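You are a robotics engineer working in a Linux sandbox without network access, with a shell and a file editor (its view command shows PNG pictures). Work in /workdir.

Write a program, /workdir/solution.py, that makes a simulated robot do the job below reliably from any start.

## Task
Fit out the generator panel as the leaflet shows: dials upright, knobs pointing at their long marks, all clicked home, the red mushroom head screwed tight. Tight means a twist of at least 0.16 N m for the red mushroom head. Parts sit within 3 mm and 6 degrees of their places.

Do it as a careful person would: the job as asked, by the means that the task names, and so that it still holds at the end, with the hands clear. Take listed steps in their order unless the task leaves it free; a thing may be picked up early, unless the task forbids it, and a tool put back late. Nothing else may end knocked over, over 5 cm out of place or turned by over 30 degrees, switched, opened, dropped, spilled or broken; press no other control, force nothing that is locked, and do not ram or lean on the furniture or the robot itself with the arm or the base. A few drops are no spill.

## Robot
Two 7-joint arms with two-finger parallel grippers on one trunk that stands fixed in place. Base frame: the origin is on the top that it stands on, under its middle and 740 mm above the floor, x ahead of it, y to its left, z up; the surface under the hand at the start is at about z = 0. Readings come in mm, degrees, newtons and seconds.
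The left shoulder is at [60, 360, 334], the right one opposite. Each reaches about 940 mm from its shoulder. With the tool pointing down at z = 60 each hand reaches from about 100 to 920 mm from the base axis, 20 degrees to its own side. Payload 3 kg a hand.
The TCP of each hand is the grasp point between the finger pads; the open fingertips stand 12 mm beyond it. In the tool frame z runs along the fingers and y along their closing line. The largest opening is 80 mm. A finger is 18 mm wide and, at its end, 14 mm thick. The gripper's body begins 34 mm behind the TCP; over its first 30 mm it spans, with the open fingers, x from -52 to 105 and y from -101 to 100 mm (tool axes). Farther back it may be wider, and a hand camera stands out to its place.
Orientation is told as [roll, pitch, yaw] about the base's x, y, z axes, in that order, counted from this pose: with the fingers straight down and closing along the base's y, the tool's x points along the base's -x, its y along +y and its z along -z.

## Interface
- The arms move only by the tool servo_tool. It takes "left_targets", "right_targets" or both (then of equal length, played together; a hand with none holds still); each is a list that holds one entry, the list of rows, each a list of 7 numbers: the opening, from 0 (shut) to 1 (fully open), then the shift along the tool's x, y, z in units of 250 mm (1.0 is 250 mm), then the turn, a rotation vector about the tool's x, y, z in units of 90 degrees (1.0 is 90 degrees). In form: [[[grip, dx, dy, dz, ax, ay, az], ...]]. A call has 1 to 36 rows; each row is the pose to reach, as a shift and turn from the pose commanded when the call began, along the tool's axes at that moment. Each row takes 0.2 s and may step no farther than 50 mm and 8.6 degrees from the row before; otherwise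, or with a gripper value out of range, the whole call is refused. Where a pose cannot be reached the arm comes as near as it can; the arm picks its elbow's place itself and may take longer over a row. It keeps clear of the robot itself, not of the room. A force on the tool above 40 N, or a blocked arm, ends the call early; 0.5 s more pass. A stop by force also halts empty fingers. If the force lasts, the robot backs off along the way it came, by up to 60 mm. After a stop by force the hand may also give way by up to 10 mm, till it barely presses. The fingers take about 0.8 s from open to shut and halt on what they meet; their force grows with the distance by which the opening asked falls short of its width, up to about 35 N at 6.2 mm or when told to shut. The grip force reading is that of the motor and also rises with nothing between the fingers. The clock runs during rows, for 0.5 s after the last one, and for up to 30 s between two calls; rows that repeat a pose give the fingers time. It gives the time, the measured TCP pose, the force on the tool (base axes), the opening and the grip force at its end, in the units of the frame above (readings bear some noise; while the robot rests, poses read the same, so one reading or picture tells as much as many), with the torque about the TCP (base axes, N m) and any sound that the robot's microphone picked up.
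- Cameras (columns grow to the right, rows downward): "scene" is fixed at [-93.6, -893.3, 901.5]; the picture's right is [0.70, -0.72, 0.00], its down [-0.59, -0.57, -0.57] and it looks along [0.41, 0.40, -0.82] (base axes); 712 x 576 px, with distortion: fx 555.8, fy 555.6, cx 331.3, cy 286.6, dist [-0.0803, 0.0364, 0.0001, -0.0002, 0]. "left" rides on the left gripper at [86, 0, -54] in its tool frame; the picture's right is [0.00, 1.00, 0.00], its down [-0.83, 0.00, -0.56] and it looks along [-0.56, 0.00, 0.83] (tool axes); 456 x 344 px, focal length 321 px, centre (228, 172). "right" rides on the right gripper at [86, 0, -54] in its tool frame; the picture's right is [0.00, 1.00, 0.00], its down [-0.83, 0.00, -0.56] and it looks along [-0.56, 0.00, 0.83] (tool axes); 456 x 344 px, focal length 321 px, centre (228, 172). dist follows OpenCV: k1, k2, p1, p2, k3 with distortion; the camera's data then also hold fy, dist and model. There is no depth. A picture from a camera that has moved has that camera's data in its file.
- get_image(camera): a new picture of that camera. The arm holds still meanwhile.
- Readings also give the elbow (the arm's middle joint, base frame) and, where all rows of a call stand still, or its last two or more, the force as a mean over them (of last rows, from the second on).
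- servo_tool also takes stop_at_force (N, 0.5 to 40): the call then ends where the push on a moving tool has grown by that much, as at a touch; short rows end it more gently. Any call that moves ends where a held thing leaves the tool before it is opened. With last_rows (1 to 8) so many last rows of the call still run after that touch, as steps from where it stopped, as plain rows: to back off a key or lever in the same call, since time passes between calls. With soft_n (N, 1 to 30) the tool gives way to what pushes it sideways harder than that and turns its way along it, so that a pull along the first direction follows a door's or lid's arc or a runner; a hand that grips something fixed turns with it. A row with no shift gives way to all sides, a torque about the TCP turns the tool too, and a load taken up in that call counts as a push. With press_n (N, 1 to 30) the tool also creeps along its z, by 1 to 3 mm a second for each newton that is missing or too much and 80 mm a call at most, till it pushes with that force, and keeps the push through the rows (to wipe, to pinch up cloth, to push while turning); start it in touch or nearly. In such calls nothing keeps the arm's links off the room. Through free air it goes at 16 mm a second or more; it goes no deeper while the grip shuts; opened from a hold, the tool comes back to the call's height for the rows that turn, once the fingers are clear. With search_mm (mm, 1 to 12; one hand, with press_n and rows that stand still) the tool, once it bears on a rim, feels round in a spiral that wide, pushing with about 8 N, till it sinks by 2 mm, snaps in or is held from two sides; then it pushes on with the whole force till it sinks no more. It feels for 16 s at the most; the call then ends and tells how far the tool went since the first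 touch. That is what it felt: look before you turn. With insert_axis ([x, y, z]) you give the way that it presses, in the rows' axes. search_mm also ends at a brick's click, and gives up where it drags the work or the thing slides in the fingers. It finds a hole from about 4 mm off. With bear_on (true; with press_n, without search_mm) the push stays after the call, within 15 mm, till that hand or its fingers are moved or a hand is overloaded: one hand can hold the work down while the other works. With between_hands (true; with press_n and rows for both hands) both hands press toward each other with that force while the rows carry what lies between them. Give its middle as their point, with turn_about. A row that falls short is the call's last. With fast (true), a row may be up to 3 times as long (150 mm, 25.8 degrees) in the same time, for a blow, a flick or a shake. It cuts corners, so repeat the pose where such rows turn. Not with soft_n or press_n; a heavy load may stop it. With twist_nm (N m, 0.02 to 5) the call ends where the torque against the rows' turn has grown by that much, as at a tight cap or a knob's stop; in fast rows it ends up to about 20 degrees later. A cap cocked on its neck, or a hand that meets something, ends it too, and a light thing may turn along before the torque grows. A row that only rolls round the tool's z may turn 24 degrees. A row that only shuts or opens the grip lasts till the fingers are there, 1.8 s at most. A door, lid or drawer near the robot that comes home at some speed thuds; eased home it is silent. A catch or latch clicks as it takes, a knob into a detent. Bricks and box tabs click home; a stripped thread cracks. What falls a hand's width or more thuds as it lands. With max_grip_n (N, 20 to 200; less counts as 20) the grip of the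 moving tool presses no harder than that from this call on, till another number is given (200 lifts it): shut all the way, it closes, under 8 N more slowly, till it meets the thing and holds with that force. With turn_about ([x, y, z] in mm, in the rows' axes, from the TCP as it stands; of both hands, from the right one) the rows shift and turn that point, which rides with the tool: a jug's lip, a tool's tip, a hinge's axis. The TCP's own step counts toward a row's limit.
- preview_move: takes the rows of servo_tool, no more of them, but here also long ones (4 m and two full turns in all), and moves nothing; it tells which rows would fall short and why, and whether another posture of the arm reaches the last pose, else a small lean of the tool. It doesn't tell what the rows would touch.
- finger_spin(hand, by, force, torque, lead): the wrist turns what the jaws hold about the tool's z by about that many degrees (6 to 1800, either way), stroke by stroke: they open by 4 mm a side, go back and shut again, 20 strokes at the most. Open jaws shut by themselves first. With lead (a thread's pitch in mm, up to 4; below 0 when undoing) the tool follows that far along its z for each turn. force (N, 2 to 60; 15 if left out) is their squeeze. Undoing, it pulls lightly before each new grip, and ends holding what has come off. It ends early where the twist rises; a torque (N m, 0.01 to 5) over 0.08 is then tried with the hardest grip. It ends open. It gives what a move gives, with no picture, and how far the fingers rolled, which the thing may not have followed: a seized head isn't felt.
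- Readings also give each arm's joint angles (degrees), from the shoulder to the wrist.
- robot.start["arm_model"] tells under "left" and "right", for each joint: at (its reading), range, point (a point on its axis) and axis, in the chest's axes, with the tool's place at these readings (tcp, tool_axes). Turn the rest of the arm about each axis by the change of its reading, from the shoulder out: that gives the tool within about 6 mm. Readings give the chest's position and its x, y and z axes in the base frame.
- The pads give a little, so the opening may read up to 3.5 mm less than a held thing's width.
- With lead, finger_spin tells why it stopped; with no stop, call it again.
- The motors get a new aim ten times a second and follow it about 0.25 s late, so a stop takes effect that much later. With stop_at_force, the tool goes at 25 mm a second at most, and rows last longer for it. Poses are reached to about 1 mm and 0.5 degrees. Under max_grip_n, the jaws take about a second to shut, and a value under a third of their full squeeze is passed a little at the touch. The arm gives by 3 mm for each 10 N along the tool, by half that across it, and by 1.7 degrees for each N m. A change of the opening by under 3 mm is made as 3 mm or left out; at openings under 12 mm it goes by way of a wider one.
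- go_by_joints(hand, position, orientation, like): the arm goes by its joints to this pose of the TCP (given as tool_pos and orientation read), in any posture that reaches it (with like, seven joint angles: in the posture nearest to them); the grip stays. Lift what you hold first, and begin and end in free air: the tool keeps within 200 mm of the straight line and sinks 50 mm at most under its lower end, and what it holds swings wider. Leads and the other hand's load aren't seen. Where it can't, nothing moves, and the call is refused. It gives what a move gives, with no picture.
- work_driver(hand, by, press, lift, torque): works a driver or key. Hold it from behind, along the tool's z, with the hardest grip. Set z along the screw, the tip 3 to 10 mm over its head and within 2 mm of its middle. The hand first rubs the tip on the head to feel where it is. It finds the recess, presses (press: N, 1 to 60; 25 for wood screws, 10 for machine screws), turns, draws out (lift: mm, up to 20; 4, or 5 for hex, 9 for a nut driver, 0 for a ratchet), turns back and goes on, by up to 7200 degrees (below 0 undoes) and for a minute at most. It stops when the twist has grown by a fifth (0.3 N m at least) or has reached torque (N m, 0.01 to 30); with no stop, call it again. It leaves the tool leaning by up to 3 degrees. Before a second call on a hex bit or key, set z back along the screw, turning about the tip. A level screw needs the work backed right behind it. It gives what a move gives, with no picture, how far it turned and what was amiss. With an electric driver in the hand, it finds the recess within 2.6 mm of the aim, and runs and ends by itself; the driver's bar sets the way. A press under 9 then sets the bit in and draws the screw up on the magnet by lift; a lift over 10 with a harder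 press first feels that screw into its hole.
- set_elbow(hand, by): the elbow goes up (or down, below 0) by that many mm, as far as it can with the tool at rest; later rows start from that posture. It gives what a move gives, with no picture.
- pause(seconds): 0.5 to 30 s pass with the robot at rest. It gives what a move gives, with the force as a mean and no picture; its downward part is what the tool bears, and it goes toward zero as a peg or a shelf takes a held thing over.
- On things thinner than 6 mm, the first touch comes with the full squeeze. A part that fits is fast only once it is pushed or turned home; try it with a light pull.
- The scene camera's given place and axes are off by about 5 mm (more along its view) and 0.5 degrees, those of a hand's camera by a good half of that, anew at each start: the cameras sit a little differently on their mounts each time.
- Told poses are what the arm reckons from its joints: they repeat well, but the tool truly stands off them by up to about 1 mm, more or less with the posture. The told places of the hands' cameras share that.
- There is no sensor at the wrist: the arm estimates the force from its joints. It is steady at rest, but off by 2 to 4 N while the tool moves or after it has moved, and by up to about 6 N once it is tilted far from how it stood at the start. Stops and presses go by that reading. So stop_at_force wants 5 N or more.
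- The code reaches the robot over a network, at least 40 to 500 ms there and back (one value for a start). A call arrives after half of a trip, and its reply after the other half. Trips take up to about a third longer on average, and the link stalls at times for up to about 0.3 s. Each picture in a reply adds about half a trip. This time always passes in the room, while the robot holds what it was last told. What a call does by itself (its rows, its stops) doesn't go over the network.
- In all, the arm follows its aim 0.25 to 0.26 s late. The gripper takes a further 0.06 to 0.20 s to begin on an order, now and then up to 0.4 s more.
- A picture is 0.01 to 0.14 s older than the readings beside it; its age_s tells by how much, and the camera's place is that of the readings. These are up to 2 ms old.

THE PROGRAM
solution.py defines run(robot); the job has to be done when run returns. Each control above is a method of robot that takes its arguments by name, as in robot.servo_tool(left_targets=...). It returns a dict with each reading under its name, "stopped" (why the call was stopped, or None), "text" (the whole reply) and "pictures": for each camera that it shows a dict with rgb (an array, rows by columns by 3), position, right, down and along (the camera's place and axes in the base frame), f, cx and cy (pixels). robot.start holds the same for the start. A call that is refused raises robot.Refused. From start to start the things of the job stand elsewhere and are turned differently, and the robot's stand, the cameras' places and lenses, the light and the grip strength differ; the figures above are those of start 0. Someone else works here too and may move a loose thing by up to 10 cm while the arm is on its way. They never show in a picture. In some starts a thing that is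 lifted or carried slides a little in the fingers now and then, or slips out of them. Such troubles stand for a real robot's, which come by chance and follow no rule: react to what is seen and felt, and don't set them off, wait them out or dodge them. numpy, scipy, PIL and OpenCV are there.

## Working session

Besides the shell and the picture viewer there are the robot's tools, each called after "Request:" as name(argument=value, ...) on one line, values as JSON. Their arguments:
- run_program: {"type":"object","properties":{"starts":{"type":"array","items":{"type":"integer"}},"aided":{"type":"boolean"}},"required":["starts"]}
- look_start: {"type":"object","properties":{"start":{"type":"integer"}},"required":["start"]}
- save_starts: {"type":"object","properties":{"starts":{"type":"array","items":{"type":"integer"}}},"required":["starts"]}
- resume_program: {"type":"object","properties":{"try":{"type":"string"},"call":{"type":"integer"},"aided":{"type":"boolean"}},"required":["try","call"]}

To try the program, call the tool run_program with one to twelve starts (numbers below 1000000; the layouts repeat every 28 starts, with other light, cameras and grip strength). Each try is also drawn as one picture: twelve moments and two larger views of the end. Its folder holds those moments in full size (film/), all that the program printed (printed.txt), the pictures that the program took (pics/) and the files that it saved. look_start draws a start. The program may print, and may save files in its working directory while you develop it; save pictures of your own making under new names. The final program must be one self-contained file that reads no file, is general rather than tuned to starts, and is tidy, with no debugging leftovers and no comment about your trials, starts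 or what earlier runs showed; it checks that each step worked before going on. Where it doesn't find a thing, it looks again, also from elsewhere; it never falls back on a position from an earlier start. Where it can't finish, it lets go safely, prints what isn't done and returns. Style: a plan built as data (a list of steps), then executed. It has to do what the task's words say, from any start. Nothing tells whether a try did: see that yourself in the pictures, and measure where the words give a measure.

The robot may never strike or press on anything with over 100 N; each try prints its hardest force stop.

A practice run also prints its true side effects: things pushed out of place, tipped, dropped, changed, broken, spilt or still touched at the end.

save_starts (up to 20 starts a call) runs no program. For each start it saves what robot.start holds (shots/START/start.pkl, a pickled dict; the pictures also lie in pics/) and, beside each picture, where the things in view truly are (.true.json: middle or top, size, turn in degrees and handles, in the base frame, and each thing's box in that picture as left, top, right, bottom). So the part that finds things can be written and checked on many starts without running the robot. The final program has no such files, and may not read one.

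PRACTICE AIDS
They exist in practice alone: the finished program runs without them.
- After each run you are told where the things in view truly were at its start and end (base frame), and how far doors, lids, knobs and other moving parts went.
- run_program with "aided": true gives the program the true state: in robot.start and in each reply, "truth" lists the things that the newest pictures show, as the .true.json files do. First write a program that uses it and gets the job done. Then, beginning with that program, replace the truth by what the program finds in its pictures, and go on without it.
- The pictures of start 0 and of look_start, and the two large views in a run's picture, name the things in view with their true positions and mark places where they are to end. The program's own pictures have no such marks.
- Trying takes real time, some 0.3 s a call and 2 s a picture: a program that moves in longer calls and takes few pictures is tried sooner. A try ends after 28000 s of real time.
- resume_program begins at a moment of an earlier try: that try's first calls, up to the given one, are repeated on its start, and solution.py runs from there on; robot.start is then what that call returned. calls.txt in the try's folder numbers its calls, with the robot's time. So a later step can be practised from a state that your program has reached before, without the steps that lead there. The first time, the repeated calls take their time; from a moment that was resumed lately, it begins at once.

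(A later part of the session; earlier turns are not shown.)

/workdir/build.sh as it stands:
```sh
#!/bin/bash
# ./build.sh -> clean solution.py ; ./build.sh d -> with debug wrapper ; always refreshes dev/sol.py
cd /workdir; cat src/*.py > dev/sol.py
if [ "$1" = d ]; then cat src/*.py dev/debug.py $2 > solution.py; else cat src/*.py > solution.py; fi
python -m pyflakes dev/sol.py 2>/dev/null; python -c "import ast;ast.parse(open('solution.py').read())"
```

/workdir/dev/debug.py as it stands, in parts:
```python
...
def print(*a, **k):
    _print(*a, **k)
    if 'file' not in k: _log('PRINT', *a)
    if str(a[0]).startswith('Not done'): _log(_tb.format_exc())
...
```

View /workdir/runs/044_start168/film.png

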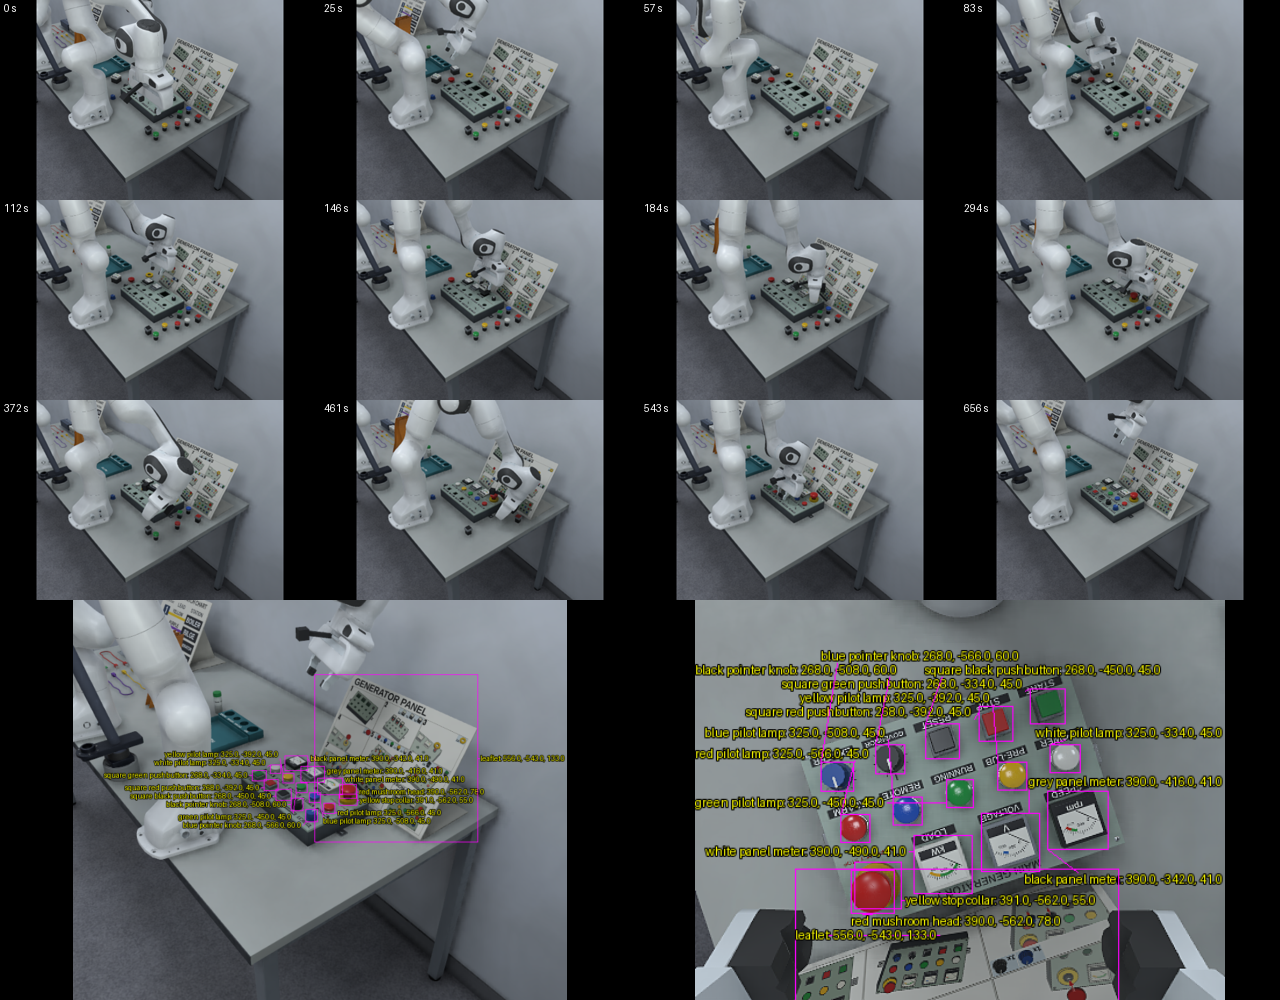

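```bash
cd /workdir; cp solution.py dev/final_solution.py; md5sum dev/final_solution.py; awk '{d=$2-p; p=$2; printf "%s:%.1f:%s ", $1, d, substr($4,1,4)}' runs/044_start168/calls.txt; echo; cat runs/044_start168/printed.txt; grep -c . runs/044_*/printed.txt
```

```text
c00b699e379010ef036b5914b2459e4b  dev/final_solution.py
1:2.7:serv 2:4.7:serv 3:3.6:go_b 4:0.1:get_ 5:2.2:go_b 6:0.0:get_ 7:2.0:go_b 8:0.1:get_ 9:1.9:go_b 10:0.1:get_ 11:1.9:go_b 12:0.1:get_ 13:3.1:go_b 14:0.1:get_ 15:2.5:go_b 16:0.1:get_ 17:4.6:go_b 18:0.0:get_ 19:4.1:go_b 20:0.0:get_ 21:4.4:go_b 22:0.0:get_ 23:4.4:go_b 24:0.1:get_ 25:3.4:go_b 26:0.0:get_ 27:10.7:go_b 28:1.1:serv 29:0.1:prev 30:0.1:get_ 31:3.3:serv 32:1.6:serv 33:2.2:serv 34:2.5:go_b 35:1.0:serv 36:0.0:prev 37:1.4:serv 38:0.0:get_ 39:1.0:serv 40:1.0:serv 41:5.7:serv 42:2.6:serv 43:1.0:serv 44:1.7:serv 45:2.7:go_b 46:1.2:serv 47:0.0:prev 48:0.1:get_ 49:4.5:serv 50:1.6:serv 51:2.2:serv 52:1.8:go_b 53:1.0:serv 54:0.0:prev 55:1.4:serv 56:0.1:get_ 57:1.0:serv 58:5.5:serv 59:3.2:serv 60:0.9:serv 61:2.0:serv 62:18.1:go_b 63:1.2:serv 64:0.0:prev 65:0.1:get_ 66:4.1:serv 67:1.7:serv 68:2.1:serv 69:2.6:go_b 70:1.0:serv 71:0.0:prev 72:1.4:serv 73:0.1:get_ 74:1.0:serv 75:5.5:serv 76:2.9:serv 77:1.5:serv 78:1.8:serv 79:3.8:go_b 80:1.6:serv 81:0.0:prev 82:0.1:get_ 83:3.4:serv 84:1.4:serv 85:2.6:serv 86:2.1:go_b 87:2.2:go_b 88:1.1:serv 89:0.1:prev 90:1.5:serv 91:0.1:get_ 92:1.1:serv 93:5.6:serv 94:1.2:serv 95:2.0:serv 96:3.9:go_b 97:1.3:serv 98:0.1:prev 99:0.1:get_ 100:3.9:serv 101:1.6:serv 102:3.1:serv 103:4.8:go_b 104:0.7:serv 105:0.1:prev 106:2.1:serv 107:0.1:get_ 108:1.0:serv 109:3.7:serv 110:2.1:serv 111:0.8:serv 112:1.6:serv 113:75.5:fing 114:13.1:fing 115:1.7:serv 116:3.5:go_b 117:1.4:serv 118:0.0:prev 119:0.1:get_ 120:3.6:serv 121:1.1:serv 122:2.2:serv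 123:2.6:go_b 124:1.0:serv 125:0.0:prev 126:1.6:serv 127:0.0:get_ 128:1.1:serv 129:4.7:serv 130:3.1:serv 131:1.4:serv 132:1.9:serv 133:4.1:go_b 134:1.1:serv 135:0.1:prev 136:0.0:get_ 137:3.5:serv 138:1.0:serv 139:2.1:serv 140:2.5:go_b 141:0.9:serv 142:0.1:prev 143:1.5:serv 144:0.1:get_ 145:1.0:serv 146:4.8:serv 147:3.3:serv 148:1.4:serv 149:2.0:serv 150:4.0:go_b 151:1.2:serv 152:0.1:prev 153:0.0:get_ 154:3.2:serv 155:1.0:serv 156:2.1:serv 157:2.7:go_b 158:1.0:serv 159:0.1:prev 160:1.5:serv 161:0.1:get_ 162:1.0:serv 163:4.8:serv 164:3.3:serv 165:1.2:serv 166:2.0:serv 167:3.3:go_b 168:1.2:serv 169:0.0:prev 170:0.1:get_ 171:3.5:serv 172:1.1:serv 173:2.2:serv 174:3.0:go_b 175:1.0:serv 176:0.0:prev 177:1.6:serv 178:0.1:get_ 179:1.0:serv 180:4.7:serv 181:3.0:serv 182:1.5:serv 183:1.9:serv 184:2.9:go_b 185:1.2:serv 186:0.1:prev 187:0.0:get_ 188:3.6:serv 189:1.1:serv 190:2.2:serv 191:2.3:go_b 192:0.9:serv 193:0.1:prev 194:1.5:serv 195:0.1:get_ 196:1.0:serv 197:4.8:serv 198:3.2:serv 199:1.4:serv 200:2.0:serv 201:1.8:go_b 202:1.1:serv 203:0.1:prev 204:0.0:get_ 205:3.4:serv 206:1.0:serv 207:2.1:serv 208:2.3:go_b 209:1.0:serv 210:0.0:prev 211:1.6:serv 212:0.1:get_ 213:1.0:serv 214:1.0:serv 215:2.4:serv 216:6.1:serv 217:2.5:serv 218:1.0:serv 219:2.0:serv 220:2.6:go_b 221:1.3:serv 222:0.1:prev 223:0.0:get_ 224:3.5:serv 225:1.0:serv 226:2.2:serv 227:2.7:go_b 228:0.9:serv 229:0.1:prev 230:1.6:serv 231:0.0:get_ 232:1.0:serv 233:3.0:serv 234:8.5:serv 235:2.7:serv 236:0.9:serv 237:2.1:serv 238:2.9:go_b 239:1.2:serv 240:0.0:prev 241:0.1:get_ 242:3.1:serv 243:0.9:serv 244:2.2:serv 245:2.4:go_b 246:1.0:serv 247:0.0:prev 248:1.6:serv 249:0.0:get_ 250:1.1:serv 251:4.7:serv 252:2.8:serv 253:0.9:serv 254:2.0:serv 255:3.4:go_b 256:1.3:serv 257:0.1:prev 258:0.0:get_ 259:3.3:serv 260:1.1:serv 261:2.4:serv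 262:3.1:go_b 263:0.9:serv 264:0.1:prev 265:2.2:serv 266:0.0:get_ 267:1.0:serv 268:3.2:serv 269:2.9:serv 270:0.9:serv 271:1.8:serv 272:8.4:go_b 273:4.3:go_b 274:0.1:get_ 275:3.1:go_b 276:0.1:get_ 277:2.4:go_b 278:0.0:get_ 279:2.4:go_b 280:0.0:get_ 281:5.0:go_b 282:1.4:serv 283:0.0:prev 284:0.1:get_ 285:3.4:serv 286:0.9:serv 287:2.4:serv 288:2.2:go_b 289:0.0:get_ 290:1.5:serv 291:0.1:prev 292:2.5:serv 293:2.8:serv 294:1.3:serv 295:2.4:serv 296:4.7:go_b 297:2.8:go_b 298:1.4:serv 299:0.0:prev 300:0.1:get_ 301:3.2:serv 302:1.1:serv 303:2.4:serv 304:2.7:go_b 305:1.1:serv 306:0.0:prev 307:2.2:serv 308:0.1:get_ 309:1.0:serv 310:3.2:serv 311:3.2:serv 312:0.9:serv 313:1.8:serv 314:1.4:serv 315:2.0:go_b 316:0.1:get_ 
runs/044_start163/printed.txt:2
runs/044_start164/printed.txt:1
runs/044_start165/printed.txt:0
runs/044_start166/printed.txt:1
runs/044_start167/printed.txt:0
runs/044_start168/printed.txt:0
runs/044_start169/printed.txt:1
runs/044_start170/printed.txt:0
runs/044_start171/printed.txt:0
runs/044_start172/printed.txt:0
runs/044_start173/printed.txt:0
runs/044_start174/printed.txt:0
```

```bash
cd /workdir; cat > solution.py <<'E'
def run(robot):
    s = robot.start
    print("stopped:", s.get("stopped"))
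    print("\n".join(l for l in s["text"].split("\n") if l.startswith(("right_tool", "right_cont", "heard", "the right", "stops"))))
E
```

```text
(no output)
```

Request:
resume_program(try="044_start168", call=217)

```text
start 168: the program ran to its end; ended at 482 s after 0 calls; force stops 0; side effects: gp button green is still touched; picture: runs/045_start168/film.png
truly, at the start (base frame, mm): yellow stop collar middle [492.0, -219.0, 5.0], turned -105.0 degrees; white panel meter middle [291.0, -152.0, 21.0], turned -71.0 degrees; white pilot lamp middle [349.0, -707.0, 19.0], turned -86.0 degrees; yellow pilot lamp middle [241.0, -669.0, 19.0], turned -97.0 degrees; green pilot lamp middle [171.0, -692.0, 19.0], turned -118.0 degrees; blue pilot lamp middle [419.0, -644.0, 19.0], turned -97.0 degrees; red pilot lamp middle [297.0, -696.0, 19.0], turned -79.0 degrees; square green pushbutton middle [362.0, -642.0, 19.0], turned -62.0 degrees; square red pushbutton middle [410.0, -721.0, 19.0], turned -80.0 degrees; square black pushbutton middle [167.0, -641.0, 19.0], turned -92.0 degrees; black pointer knob middle [298.0, -246.0, 10.0], turned -76.0 degrees; blue pointer knob middle [183.0, -294.0, 10.0], turned -86.0 degrees; teal caddy middle [333.0, 25.0, 14.0], turned -90.0 degrees
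truly, at the end (base frame, mm): yellow stop collar middle [391.0, -562.0, 55.0], turned -164.0 degrees; black panel meter middle [390.0, -342.0, 41.0], turned -90.0 degrees; grey panel meter middle [390.0, -416.0, 41.0], turned -90.0 degrees; white panel meter middle [390.0, -490.0, 41.0], turned -90.0 degrees; white pilot lamp middle [325.0, -334.0, 45.0], turned -25.0 degrees; yellow pilot lamp middle [325.0, -392.0, 45.0], turned -37.0 degrees; green pilot lamp middle [325.0, -450.0, 45.0], turned -50.0 degrees; blue pilot lamp middle [325.0, -508.0, 45.0], turned 38.0 degrees; red pilot lamp middle [325.0, -566.0, 45.0], turned -34.0 degrees; square green pushbutton middle [268.0, -334.0, 45.0], turned 0.0 degrees; square red pushbutton middle [410.0, -721.0, 19.0], turned -80.0 degrees; square black pushbutton middle [167.0, -641.0, 19.0], turned -92.0 degrees; black pointer knob middle [298.0, -246.0, 10.0], turned -76.0 degrees; blue pointer knob middle [183.0, -294.0, 10.0], turned -86.0 degrees; red mushroom head middle [390.0, -562.0, 78.0], turned 2.0 degrees; leaflet middle [556.0, -543.0, 133.0], turned -89.0 degrees
stopped: stopped in row 10 (right hand): the force on the tool changed by as much as was asked; the commanded pose now lies on the row's line, as far along as the tool got
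right_tool_pos: [270.0, -333.6, 67.6]
right_contact_force: [1.5, -1.7, 1.5]
heard: snap
```

Request:
resume_program(try="044_start168", call=235)

```text
start 168: the program ran to its end; ended at 516 s after 0 calls; force stops 0; side effects: gp button red is still touched; picture: runs/046_start168/film.png
truly, at the start (base frame, mm): yellow stop collar middle [492.0, -219.0, 5.0], turned -105.0 degrees; white panel meter middle [291.0, -152.0, 21.0], turned -71.0 degrees; white pilot lamp middle [349.0, -707.0, 19.0], turned -86.0 degrees; yellow pilot lamp middle [241.0, -669.0, 19.0], turned -97.0 degrees; green pilot lamp middle [171.0, -692.0, 19.0], turned -118.0 degrees; blue pilot lamp middle [419.0, -644.0, 19.0], turned -97.0 degrees; red pilot lamp middle [297.0, -696.0, 19.0], turned -79.0 degrees; square green pushbutton middle [362.0, -642.0, 19.0], turned -62.0 degrees; square red pushbutton middle [410.0, -721.0, 19.0], turned -80.0 degrees; square black pushbutton middle [167.0, -641.0, 19.0], turned -92.0 degrees; black pointer knob middle [298.0, -246.0, 10.0], turned -76.0 degrees; blue pointer knob middle [183.0, -294.0, 10.0], turned -86.0 degrees; teal caddy middle [333.0, 25.0, 14.0], turned -90.0 degrees
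truly, at the end (base frame, mm): yellow stop collar middle [391.0, -562.0, 55.0], turned -164.0 degrees; grey panel meter middle [390.0, -416.0, 41.0], turned -90.0 degrees; white panel meter middle [390.0, -490.0, 41.0], turned -90.0 degrees; white pilot lamp middle [325.0, -334.0, 45.0], turned -25.0 degrees; green pilot lamp middle [325.0, -450.0, 45.0], turned -50.0 degrees; blue pilot lamp middle [325.0, -508.0, 45.0], turned 38.0 degrees; red pilot lamp middle [325.0, -566.0, 45.0], turned -34.0 degrees; square green pushbutton middle [268.0, -334.0, 45.0], turned 0.0 degrees; square red pushbutton middle [268.0, -392.0, 45.0], turned 90.0 degrees; square black pushbutton middle [167.0, -641.0, 19.0], turned -92.0 degrees; black pointer knob middle [298.0, -246.0, 10.0], turned -76.0 degrees; blue pointer knob middle [183.0, -294.0, 10.0], turned -86.0 degrees; red mushroom head middle [390.0, -562.0, 78.0], turned 2.0 degrees; leaflet middle [556.0, -543.0, 133.0], turned -89.0 degrees; teal caddy middle [333.0, 25.0, 14.0], turned -90.0 degrees
stopped: stopped in row 10 (right hand): the force on the tool changed by as much as was asked; the commanded pose now lies on the row's line, as far along as the tool got
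right_tool_pos: [268.6, -391.7, 67.3]
right_contact_force: [0.9, -0.8, 2.7]
heard: snap
```

```bash
cd /workdir; cp dev/final_solution.py solution.py; md5sum solution.py
```

```text
c00b699e379010ef036b5914b2459e4b  solution.py
```

```bash
cd /workdir; cat > solution.py <<'E'
def run(robot):
    s = robot.start
    print("stopped:", s.get("stopped"))
    print("\n".join(l for l in s["text"].split("\n") if l.startswith(("right_tool", "right_cont", "heard", "the right", "stops"))))
E
```

```text
(no output)
```

Request:
resume_program(try="044_start168", call=269)

```text
start 168: the program ran to its end; ended at 571 s after 0 calls; force stops 0; side effects: gp knob black is still touched; picture: runs/047_start168/film.png
truly, at the start (base frame, mm): yellow stop collar middle [492.0, -219.0, 5.0], turned -105.0 degrees; white panel meter middle [291.0, -152.0, 21.0], turned -71.0 degrees; white pilot lamp middle [349.0, -707.0, 19.0], turned -86.0 degrees; yellow pilot lamp middle [241.0, -669.0, 19.0], turned -97.0 degrees; green pilot lamp middle [171.0, -692.0, 19.0], turned -118.0 degrees; blue pilot lamp middle [419.0, -644.0, 19.0], turned -97.0 degrees; red pilot lamp middle [297.0, -696.0, 19.0], turned -79.0 degrees; square green pushbutton middle [362.0, -642.0, 19.0], turned -62.0 degrees; square red pushbutton middle [410.0, -721.0, 19.0], turned -80.0 degrees; square black pushbutton middle [167.0, -641.0, 19.0], turned -92.0 degrees; black pointer knob middle [298.0, -246.0, 10.0], turned -76.0 degrees; blue pointer knob middle [183.0, -294.0, 10.0], turned -86.0 degrees; teal caddy middle [333.0, 25.0, 14.0], turned -90.0 degrees
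truly, at the end (base frame, mm): yellow stop collar middle [391.0, -562.0, 55.0], turned -164.0 degrees; white panel meter middle [390.0, -490.0, 41.0], turned -90.0 degrees; green pilot lamp middle [325.0, -450.0, 45.0], turned -50.0 degrees; blue pilot lamp middle [325.0, -508.0, 45.0], turned 38.0 degrees; red pilot lamp middle [325.0, -566.0, 45.0], turned -34.0 degrees; square green pushbutton middle [268.0, -334.0, 45.0], turned 0.0 degrees; square red pushbutton middle [268.0, -392.0, 45.0], turned 90.0 degrees; square black pushbutton middle [268.0, -450.0, 45.0], turned 0.0 degrees; black pointer knob middle [268.0, -508.0, 60.0], turned -90.0 degrees; blue pointer knob middle [183.0, -294.0, 10.0], turned -86.0 degrees; red mushroom head middle [390.0, -562.0, 78.0], turned 2.0 degrees; leaflet middle [556.0, -543.0, 133.0], turned -89.0 degrees
stopped: stopped in row 12 (right hand): the force on the tool changed by as much as was asked; the commanded pose now lies on the row's line, as far along as the tool got
right_tool_pos: [268.5, -508.0, 71.4]
right_contact_force: [-1.6, -1.4, 1.7]
heard: snap
```

Request:
resume_program(try="044_start168", call=311)

```text
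start 168: the program ran to its end; ended at 648 s after 0 calls; force stops 1, the hardest at 40 N; side effects: gp knob blue is still touched; picture: runs/048_start168/film.png
truly, at the start (base frame, mm): yellow stop collar middle [492.0, -219.0, 5.0], turned -105.0 degrees; white panel meter middle [291.0, -152.0, 21.0], turned -71.0 degrees; white pilot lamp middle [349.0, -707.0, 19.0], turned -86.0 degrees; yellow pilot lamp middle [241.0, -669.0, 19.0], turned -97.0 degrees; green pilot lamp middle [171.0, -692.0, 19.0], turned -118.0 degrees; blue pilot lamp middle [419.0, -644.0, 19.0], turned -97.0 degrees; red pilot lamp middle [297.0, -696.0, 19.0], turned -79.0 degrees; square green pushbutton middle [362.0, -642.0, 19.0], turned -62.0 degrees; square red pushbutton middle [410.0, -721.0, 19.0], turned -80.0 degrees; square black pushbutton middle [167.0, -641.0, 19.0], turned -92.0 degrees; black pointer knob middle [298.0, -246.0, 10.0], turned -76.0 degrees; blue pointer knob middle [183.0, -294.0, 10.0], turned -86.0 degrees; teal caddy middle [333.0, 25.0, 14.0], turned -90.0 degrees
truly, at the end (base frame, mm): yellow stop collar middle [391.0, -562.0, 55.0], turned -164.0 degrees; black panel meter middle [390.0, -342.0, 41.0], turned -90.0 degrees; white pilot lamp middle [325.0, -334.0, 45.0], turned -25.0 degrees; green pilot lamp middle [325.0, -450.0, 45.0], turned -50.0 degrees; blue pilot lamp middle [325.0, -508.0, 45.0], turned 38.0 degrees; square green pushbutton middle [268.0, -334.0, 45.0], turned 0.0 degrees; square red pushbutton middle [268.0, -392.0, 45.0], turned 90.0 degrees; square black pushbutton middle [268.0, -450.0, 45.0], turned 0.0 degrees; black pointer knob middle [268.0, -508.0, 60.0], turned -90.0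 degrees; blue pointer knob middle [265.0, -565.0, 72.0], turned -89.0 degrees; red mushroom head middle [390.0, -562.0, 78.0], turned 2.0 degrees; leaflet middle [556.0, -543.0, 133.0], turned -89.0 degrees
stopped: stopped in row 10 (right hand): the force on the tool changed by as much as was asked; the commanded pose now lies on the row's line, as far along as the tool got
right_tool_pos: [269.7, -566.8, 82.2]
right_contact_force: [1.3, -1.5, 2.0]
stops so far: 1, the hardest at 40 N
```

```bash
cd /workdir; cp dev/final_solution.py solution.py; md5sum solution.py
```

```text
c00b699e379010ef036b5914b2459e4b  solution.py
```

```bash
cd /workdir; cat > solution.py <<'E'
def run(robot):
    s = robot.start
    print("stopped:", s.get("stopped"))
    print("\n".join(l for l in s["text"].split("\n") if l.startswith(("right_tool", "right_cont", "left_tool", "left_cont", "left_ori", "heard", "the right", "stops"))))
E
sed -n '/^def set_down/,/^def panel_seen/p' dev/final_solution.py | head -60
```

```text
def set_down(scene, arm):
    """Stands the load on a free spot of the table, turned as suits its next grasp."""
    part = arm.part
    pose = cheapest_pose(scene, arm, *landings(scene, part, 5, YAWS))
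    if pose is None:
        raise Trouble(f'there is no place to set the {part.name} down')
    tool = pose * arm.held.inverse()
    go_above(scene, arm, tool)
    scene.review(scene.search(arm.look(), arm))
    ground, spot = scene.ground(part), pose(part.middle) * [1, 1, 0]
    if ground.gap(spot, part.kind.size / 2 + 5) < 0 or not ground.has_room(tool, arm.span + PLAY):
        raise Trouble(f'the spot for the {part.name} is no longer free')
    come_down(arm, tool, 12)
    arm.move(tool.shifted(-3 * UP), step=1.5, stop_at_force=6)
    let_go(arm, pose)


# ---------------------------------------------------------------- mounting

STANDOFF = 12.0
FIRST_TURN = 120.0       # by which a thread is started before the fingers first let go


def panel_seen(scene, arm, view):
```

Request:
resume_program(try="044_start168", call=293)

```text
start 168: the program ran to its end; ended at 616 s after 0 calls; force stops 1, the hardest at 40 N; side effects: gp knob blue is still touched; picture: runs/049_start168/film.png
truly, at the start (base frame, mm): yellow stop collar middle [492.0, -219.0, 5.0], turned -105.0 degrees; white panel meter middle [291.0, -152.0, 21.0], turned -71.0 degrees; white pilot lamp middle [349.0, -707.0, 19.0], turned -86.0 degrees; yellow pilot lamp middle [241.0, -669.0, 19.0], turned -97.0 degrees; green pilot lamp middle [171.0, -692.0, 19.0], turned -118.0 degrees; blue pilot lamp middle [419.0, -644.0, 19.0], turned -97.0 degrees; red pilot lamp middle [297.0, -696.0, 19.0], turned -79.0 degrees; square green pushbutton middle [362.0, -642.0, 19.0], turned -62.0 degrees; square red pushbutton middle [410.0, -721.0, 19.0], turned -80.0 degrees; square black pushbutton middle [167.0, -641.0, 19.0], turned -92.0 degrees; black pointer knob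 middle [298.0, -246.0, 10.0], turned -76.0 degrees; blue pointer knob middle [183.0, -294.0, 10.0], turned -86.0 degrees; teal caddy middle [333.0, 25.0, 14.0], turned -90.0 degrees
truly, at the end (base frame, mm): yellow stop collar middle [391.0, -562.0, 55.0], turned -164.0 degrees; black panel meter middle [390.0, -342.0, 41.0], turned -90.0 degrees; grey panel meter middle [390.0, -416.0, 41.0], turned -90.0 degrees; white panel meter middle [390.0, -490.0, 41.0], turned -90.0 degrees; white pilot lamp middle [325.0, -334.0, 45.0], turned -25.0 degrees; yellow pilot lamp middle [325.0, -392.0, 45.0], turned -37.0 degrees; green pilot lamp middle [325.0, -450.0, 45.0], turned -50.0 degrees; blue pilot lamp middle [325.0, -508.0, 45.0], turned 38.0 degrees; red pilot lamp middle [325.0, -566.0, 45.0], turned -34.0 degrees; square green pushbutton middle [268.0, -334.0, 45.0], turned 0.0 degrees; square red pushbutton middle [268.0, -392.0, 45.0], turned 90.0 degrees; square black pushbutton middle [268.0, -450.0, 45.0], turned 0.0 degrees; black pointer knob middle [268.0, -508.0, 60.0], turned -90.0 degrees; blue pointer knob middle [400.0, -218.0, 11.0], turned -39.0 degrees; red mushroom head middle [390.0, -562.0, 78.0], turned 2.0 degrees; teal caddy middle [333.0, 25.0, 14.0], turned -90.0 degrees
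stopped: stopped in row 10 (left hand): the force on the tool changed by as much as was asked; the commanded pose now lies on the row's line, as far along as the tool got
left_tool_pos: [396.9, -220.8, 26.0]
left_orientation: [7.8, -25.0, -115.8]
left_contact_force: [-3.4, 0.2, 0.8]
right_tool_pos: [304.3, -270.4, 760.2]
right_contact_force: [-0.1, 0.2, -0.1]
stops so far: 1, the hardest at 40 N
```

Request:
resume_program(try="044_start168", call=310)

```text
start 168: the program ran to its end; ended at 645 s after 0 calls; force stops 0; side effects: gp knob blue is still touched; picture: runs/050_start168/film.png
truly, at the start (base frame, mm): yellow stop collar middle [492.0, -219.0, 5.0], turned -105.0 degrees; white panel meter middle [291.0, -152.0, 21.0], turned -71.0 degrees; white pilot lamp middle [349.0, -707.0, 19.0], turned -86.0 degrees; yellow pilot lamp middle [241.0, -669.0, 19.0], turned -97.0 degrees; green pilot lamp middle [171.0, -692.0, 19.0], turned -118.0 degrees; blue pilot lamp middle [419.0, -644.0, 19.0], turned -97.0 degrees; red pilot lamp middle [297.0, -696.0, 19.0], turned -79.0 degrees; square green pushbutton middle [362.0, -642.0, 19.0], turned -62.0 degrees; square red pushbutton middle [410.0, -721.0, 19.0], turned -80.0 degrees; square black pushbutton middle [167.0, -641.0, 19.0], turned -92.0 degrees; black pointer knob middle [298.0, -246.0, 10.0], turned -76.0 degrees; blue pointer knob middle [183.0, -294.0, 10.0], turned -86.0 degrees; teal caddy middle [333.0, 25.0, 14.0], turned -90.0 degrees
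truly, at the end (base frame, mm): yellow stop collar middle [391.0, -562.0, 55.0], turned -164.0 degrees; black panel meter middle [390.0, -342.0, 41.0], turned -90.0 degrees; grey panel meter middle [390.0, -416.0, 41.0], turned -90.0 degrees; white pilot lamp middle [325.0, -334.0, 45.0], turned -25.0 degrees; green pilot lamp middle [325.0, -450.0, 45.0], turned -50.0 degrees; blue pilot lamp middle [325.0, -508.0, 45.0], turned 38.0 degrees; square green pushbutton middle [268.0, -334.0, 45.0], turned 0.0 degrees; square red pushbutton middle [268.0, -392.0, 45.0], turned 90.0 degrees; square black pushbutton middle [268.0, -450.0, 45.0], turned 0.0 degrees; black pointer knob middle [268.0, -508.0, 60.0], turned -90.0 degrees; blue pointer knob middle [268.0, -566.0, 63.0], turned -90.0 degrees; leaflet middle [556.0, -543.0, 133.0], turned -89.0 degrees
stopped: None
left_tool_pos: [379.4, 559.9, 559.9]
left_orientation: [0.1, -0.1, 30.0]
left_contact_force: [-2.1, 0.2, -1.3]
right_tool_pos: [269.5, -566.6, 74.2]
right_contact_force: [1.7, -1.2, 2.0]
stops so far: 1, the hardest at 40 N
```

```bash
cd /workdir; cp dev/final_solution.py solution.py; md5sum solution.py
```

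```text
c00b699e379010ef036b5914b2459e4b  solution.py
```

```bash
cd /workdir; cat > solution.py <<'E'
def run(robot):
    s = robot.start
    print("stopped:", s.get("stopped"))
    print("\n".join(l for l in s["text"].split("\n") if l.startswith(("right_tool", "right_cont", "left_tool", "left_cont", "left_ori", "left_grip", "heard", "the right", "stops"))))
E
sed -n '/^def let_go/,/^def set_down/p' dev/final_solution.py | head -70; sed -n '/^def pick/,/^def /p' dev/final_solution.py; grep -n "def set_opening" -A8 dev/final_solution.py
```

```text
def let_go(arm, pose):
    """Opens the fingers and leaves the load in this pose."""
    arm.part.pose, arm.part.lost = pose, bool(arm.part.tilt)
    arm.set_opening(max(arm.asked, arm.span + PLAY))
    arm.part = None
    arm.rise()


def set_down(scene, arm):
def pick(scene, part, grasp):
    arm = grasp.arm
    make_way(scene, arm)
    if not arm.calibrated:
        calibrate_camera(scene, arm, doubt=0.7)
    planned = part.pose * grasp.tool
    go_above(scene, arm, planned)
    arm.asked = grasp.opening
    come_down(arm, planned, APPROACH)
    shown = part in scene.review(scene.search(arm.look(), arm, on_panel=part.spot[2] > 10))
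    if not shown and not part.stayed:
        part.lost = True
        raise Trouble(f'the {part.name} does not show in its place')
    tool = part.pose * grasp.tool
    if np.linalg.norm(tool.p - planned.p) > 6 or not scene.ground(part).has_room(tool, grasp.opening):
        raise Trouble(f'things have shifted round the {part.name}')
    part.lost, part.stayed, arm.span = True, False, grasp.span
    with arm.aiming_at(tool):
        arm.arrive(tool, step=5, rest=1, stop_at_force=8)
    arm.set_opening(0)
    if not arm.holds():
        arm.set_opening(grasp.opening)
        if not shown:
            part.mirages.append(part.pose.p)
        raise Trouble(f'the fingers missed the {part.name}')
    miss = (tool.p - arm.pose.p) @ tool.R
    arm.part, arm.held, part.lost = part, grasp.held.shifted(miss * [1, 0, 1]), False
    arm.rise()


def cheapest_pose(scene, arm, poses, extra=0.0):
1072:    def set_opening(self, opening):
1073-        if abs(opening - self.asked) > 1:
1074-            self.asked = float(min(opening, FULL_OPENING))
1075-            self.move(self.pose)
1076-
1077-    def look(self):
1078-        return View(self.call('get_image', camera=self.side)['pictures'][self.side], self.mount, self.white)
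1079-
1080-
```

Request:
resume_program(try="044_start168", call=286)

```text
start 168: the program ran to its end; ended at 605 s after 0 calls; force stops 1, the hardest at 40 N; side effects: gp knob blue is still touched; picture: runs/051_start168/film.png
truly, at the start (base frame, mm): yellow stop collar middle [492.0, -219.0, 5.0], turned -105.0 degrees; white panel meter middle [291.0, -152.0, 21.0], turned -71.0 degrees; white pilot lamp middle [349.0, -707.0, 19.0], turned -86.0 degrees; yellow pilot lamp middle [241.0, -669.0, 19.0], turned -97.0 degrees; green pilot lamp middle [171.0, -692.0, 19.0], turned -118.0 degrees; blue pilot lamp middle [419.0, -644.0, 19.0], turned -97.0 degrees; red pilot lamp middle [297.0, -696.0, 19.0], turned -79.0 degrees; square green pushbutton middle [362.0, -642.0, 19.0], turned -62.0 degrees; square red pushbutton middle [410.0, -721.0, 19.0], turned -80.0 degrees; square black pushbutton middle [167.0, -641.0, 19.0], turned -92.0 degrees; black pointer knob middle [298.0, -246.0, 10.0], turned -76.0 degrees; blue pointer knob middle [183.0, -294.0, 10.0], turned -86.0 degrees; teal caddy middle [333.0, 25.0, 14.0], turned -90.0 degrees
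truly, at the end (base frame, mm): yellow stop collar middle [391.0, -562.0, 55.0], turned -164.0 degrees; black panel meter middle [390.0, -342.0, 41.0], turned -90.0 degrees; grey panel meter middle [390.0, -416.0, 41.0], turned -90.0 degrees; white panel meter middle [390.0, -490.0, 41.0], turned -90.0 degrees; white pilot lamp middle [325.0, -334.0, 45.0], turned -25.0 degrees; yellow pilot lamp middle [325.0, -392.0, 45.0], turned -37.0 degrees; green pilot lamp middle [325.0, -450.0, 45.0], turned -50.0 degrees; blue pilot lamp middle [325.0, -508.0, 45.0], turned 38.0 degrees; red pilot lamp middle [325.0, -566.0, 45.0], turned -34.0 degrees; square green pushbutton middle [268.0, -334.0, 45.0], turned 0.0 degrees; square red pushbutton middle [268.0, -392.0, 45.0], turned 90.0 degrees; square black pushbutton middle [268.0, -450.0, 45.0], turned 0.0 degrees; black pointer knob middle [268.0, -508.0, 60.0], turned -90.0 degrees; blue pointer knob middle [185.0, -297.0, 11.0], turned -93.0 degrees; red mushroom head middle [390.0, -562.0, 78.0], turned 2.0 degrees; teal caddy middle [333.0, 25.0, 14.0], turned -90.0 degrees
stopped: stopped in row 1 (left hand): the force on the tool passed its limit at 40 N (the readings are from after the stop); the commanded pose is now the measured one
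left_tool_pos: [181.7, -295.2, 25.5]
left_orientation: [15.0, -24.1, -174.7]
left_contact_force: [-1.0, 1.7, 6.1]
left_gripper_width: 23.7
left_gripper_force: 36.7
right_tool_pos: [304.2, -270.6, 760.2]
right_contact_force: [-0.1, 0.2, -0.2]
stops so far: 1, the hardest at 40 N
```

```bash
cd /workdir; cp dev/final_solution.py solution.py; md5sum solution.py
```

```text
c00b699e379010ef036b5914b2459e4b  solution.py
```

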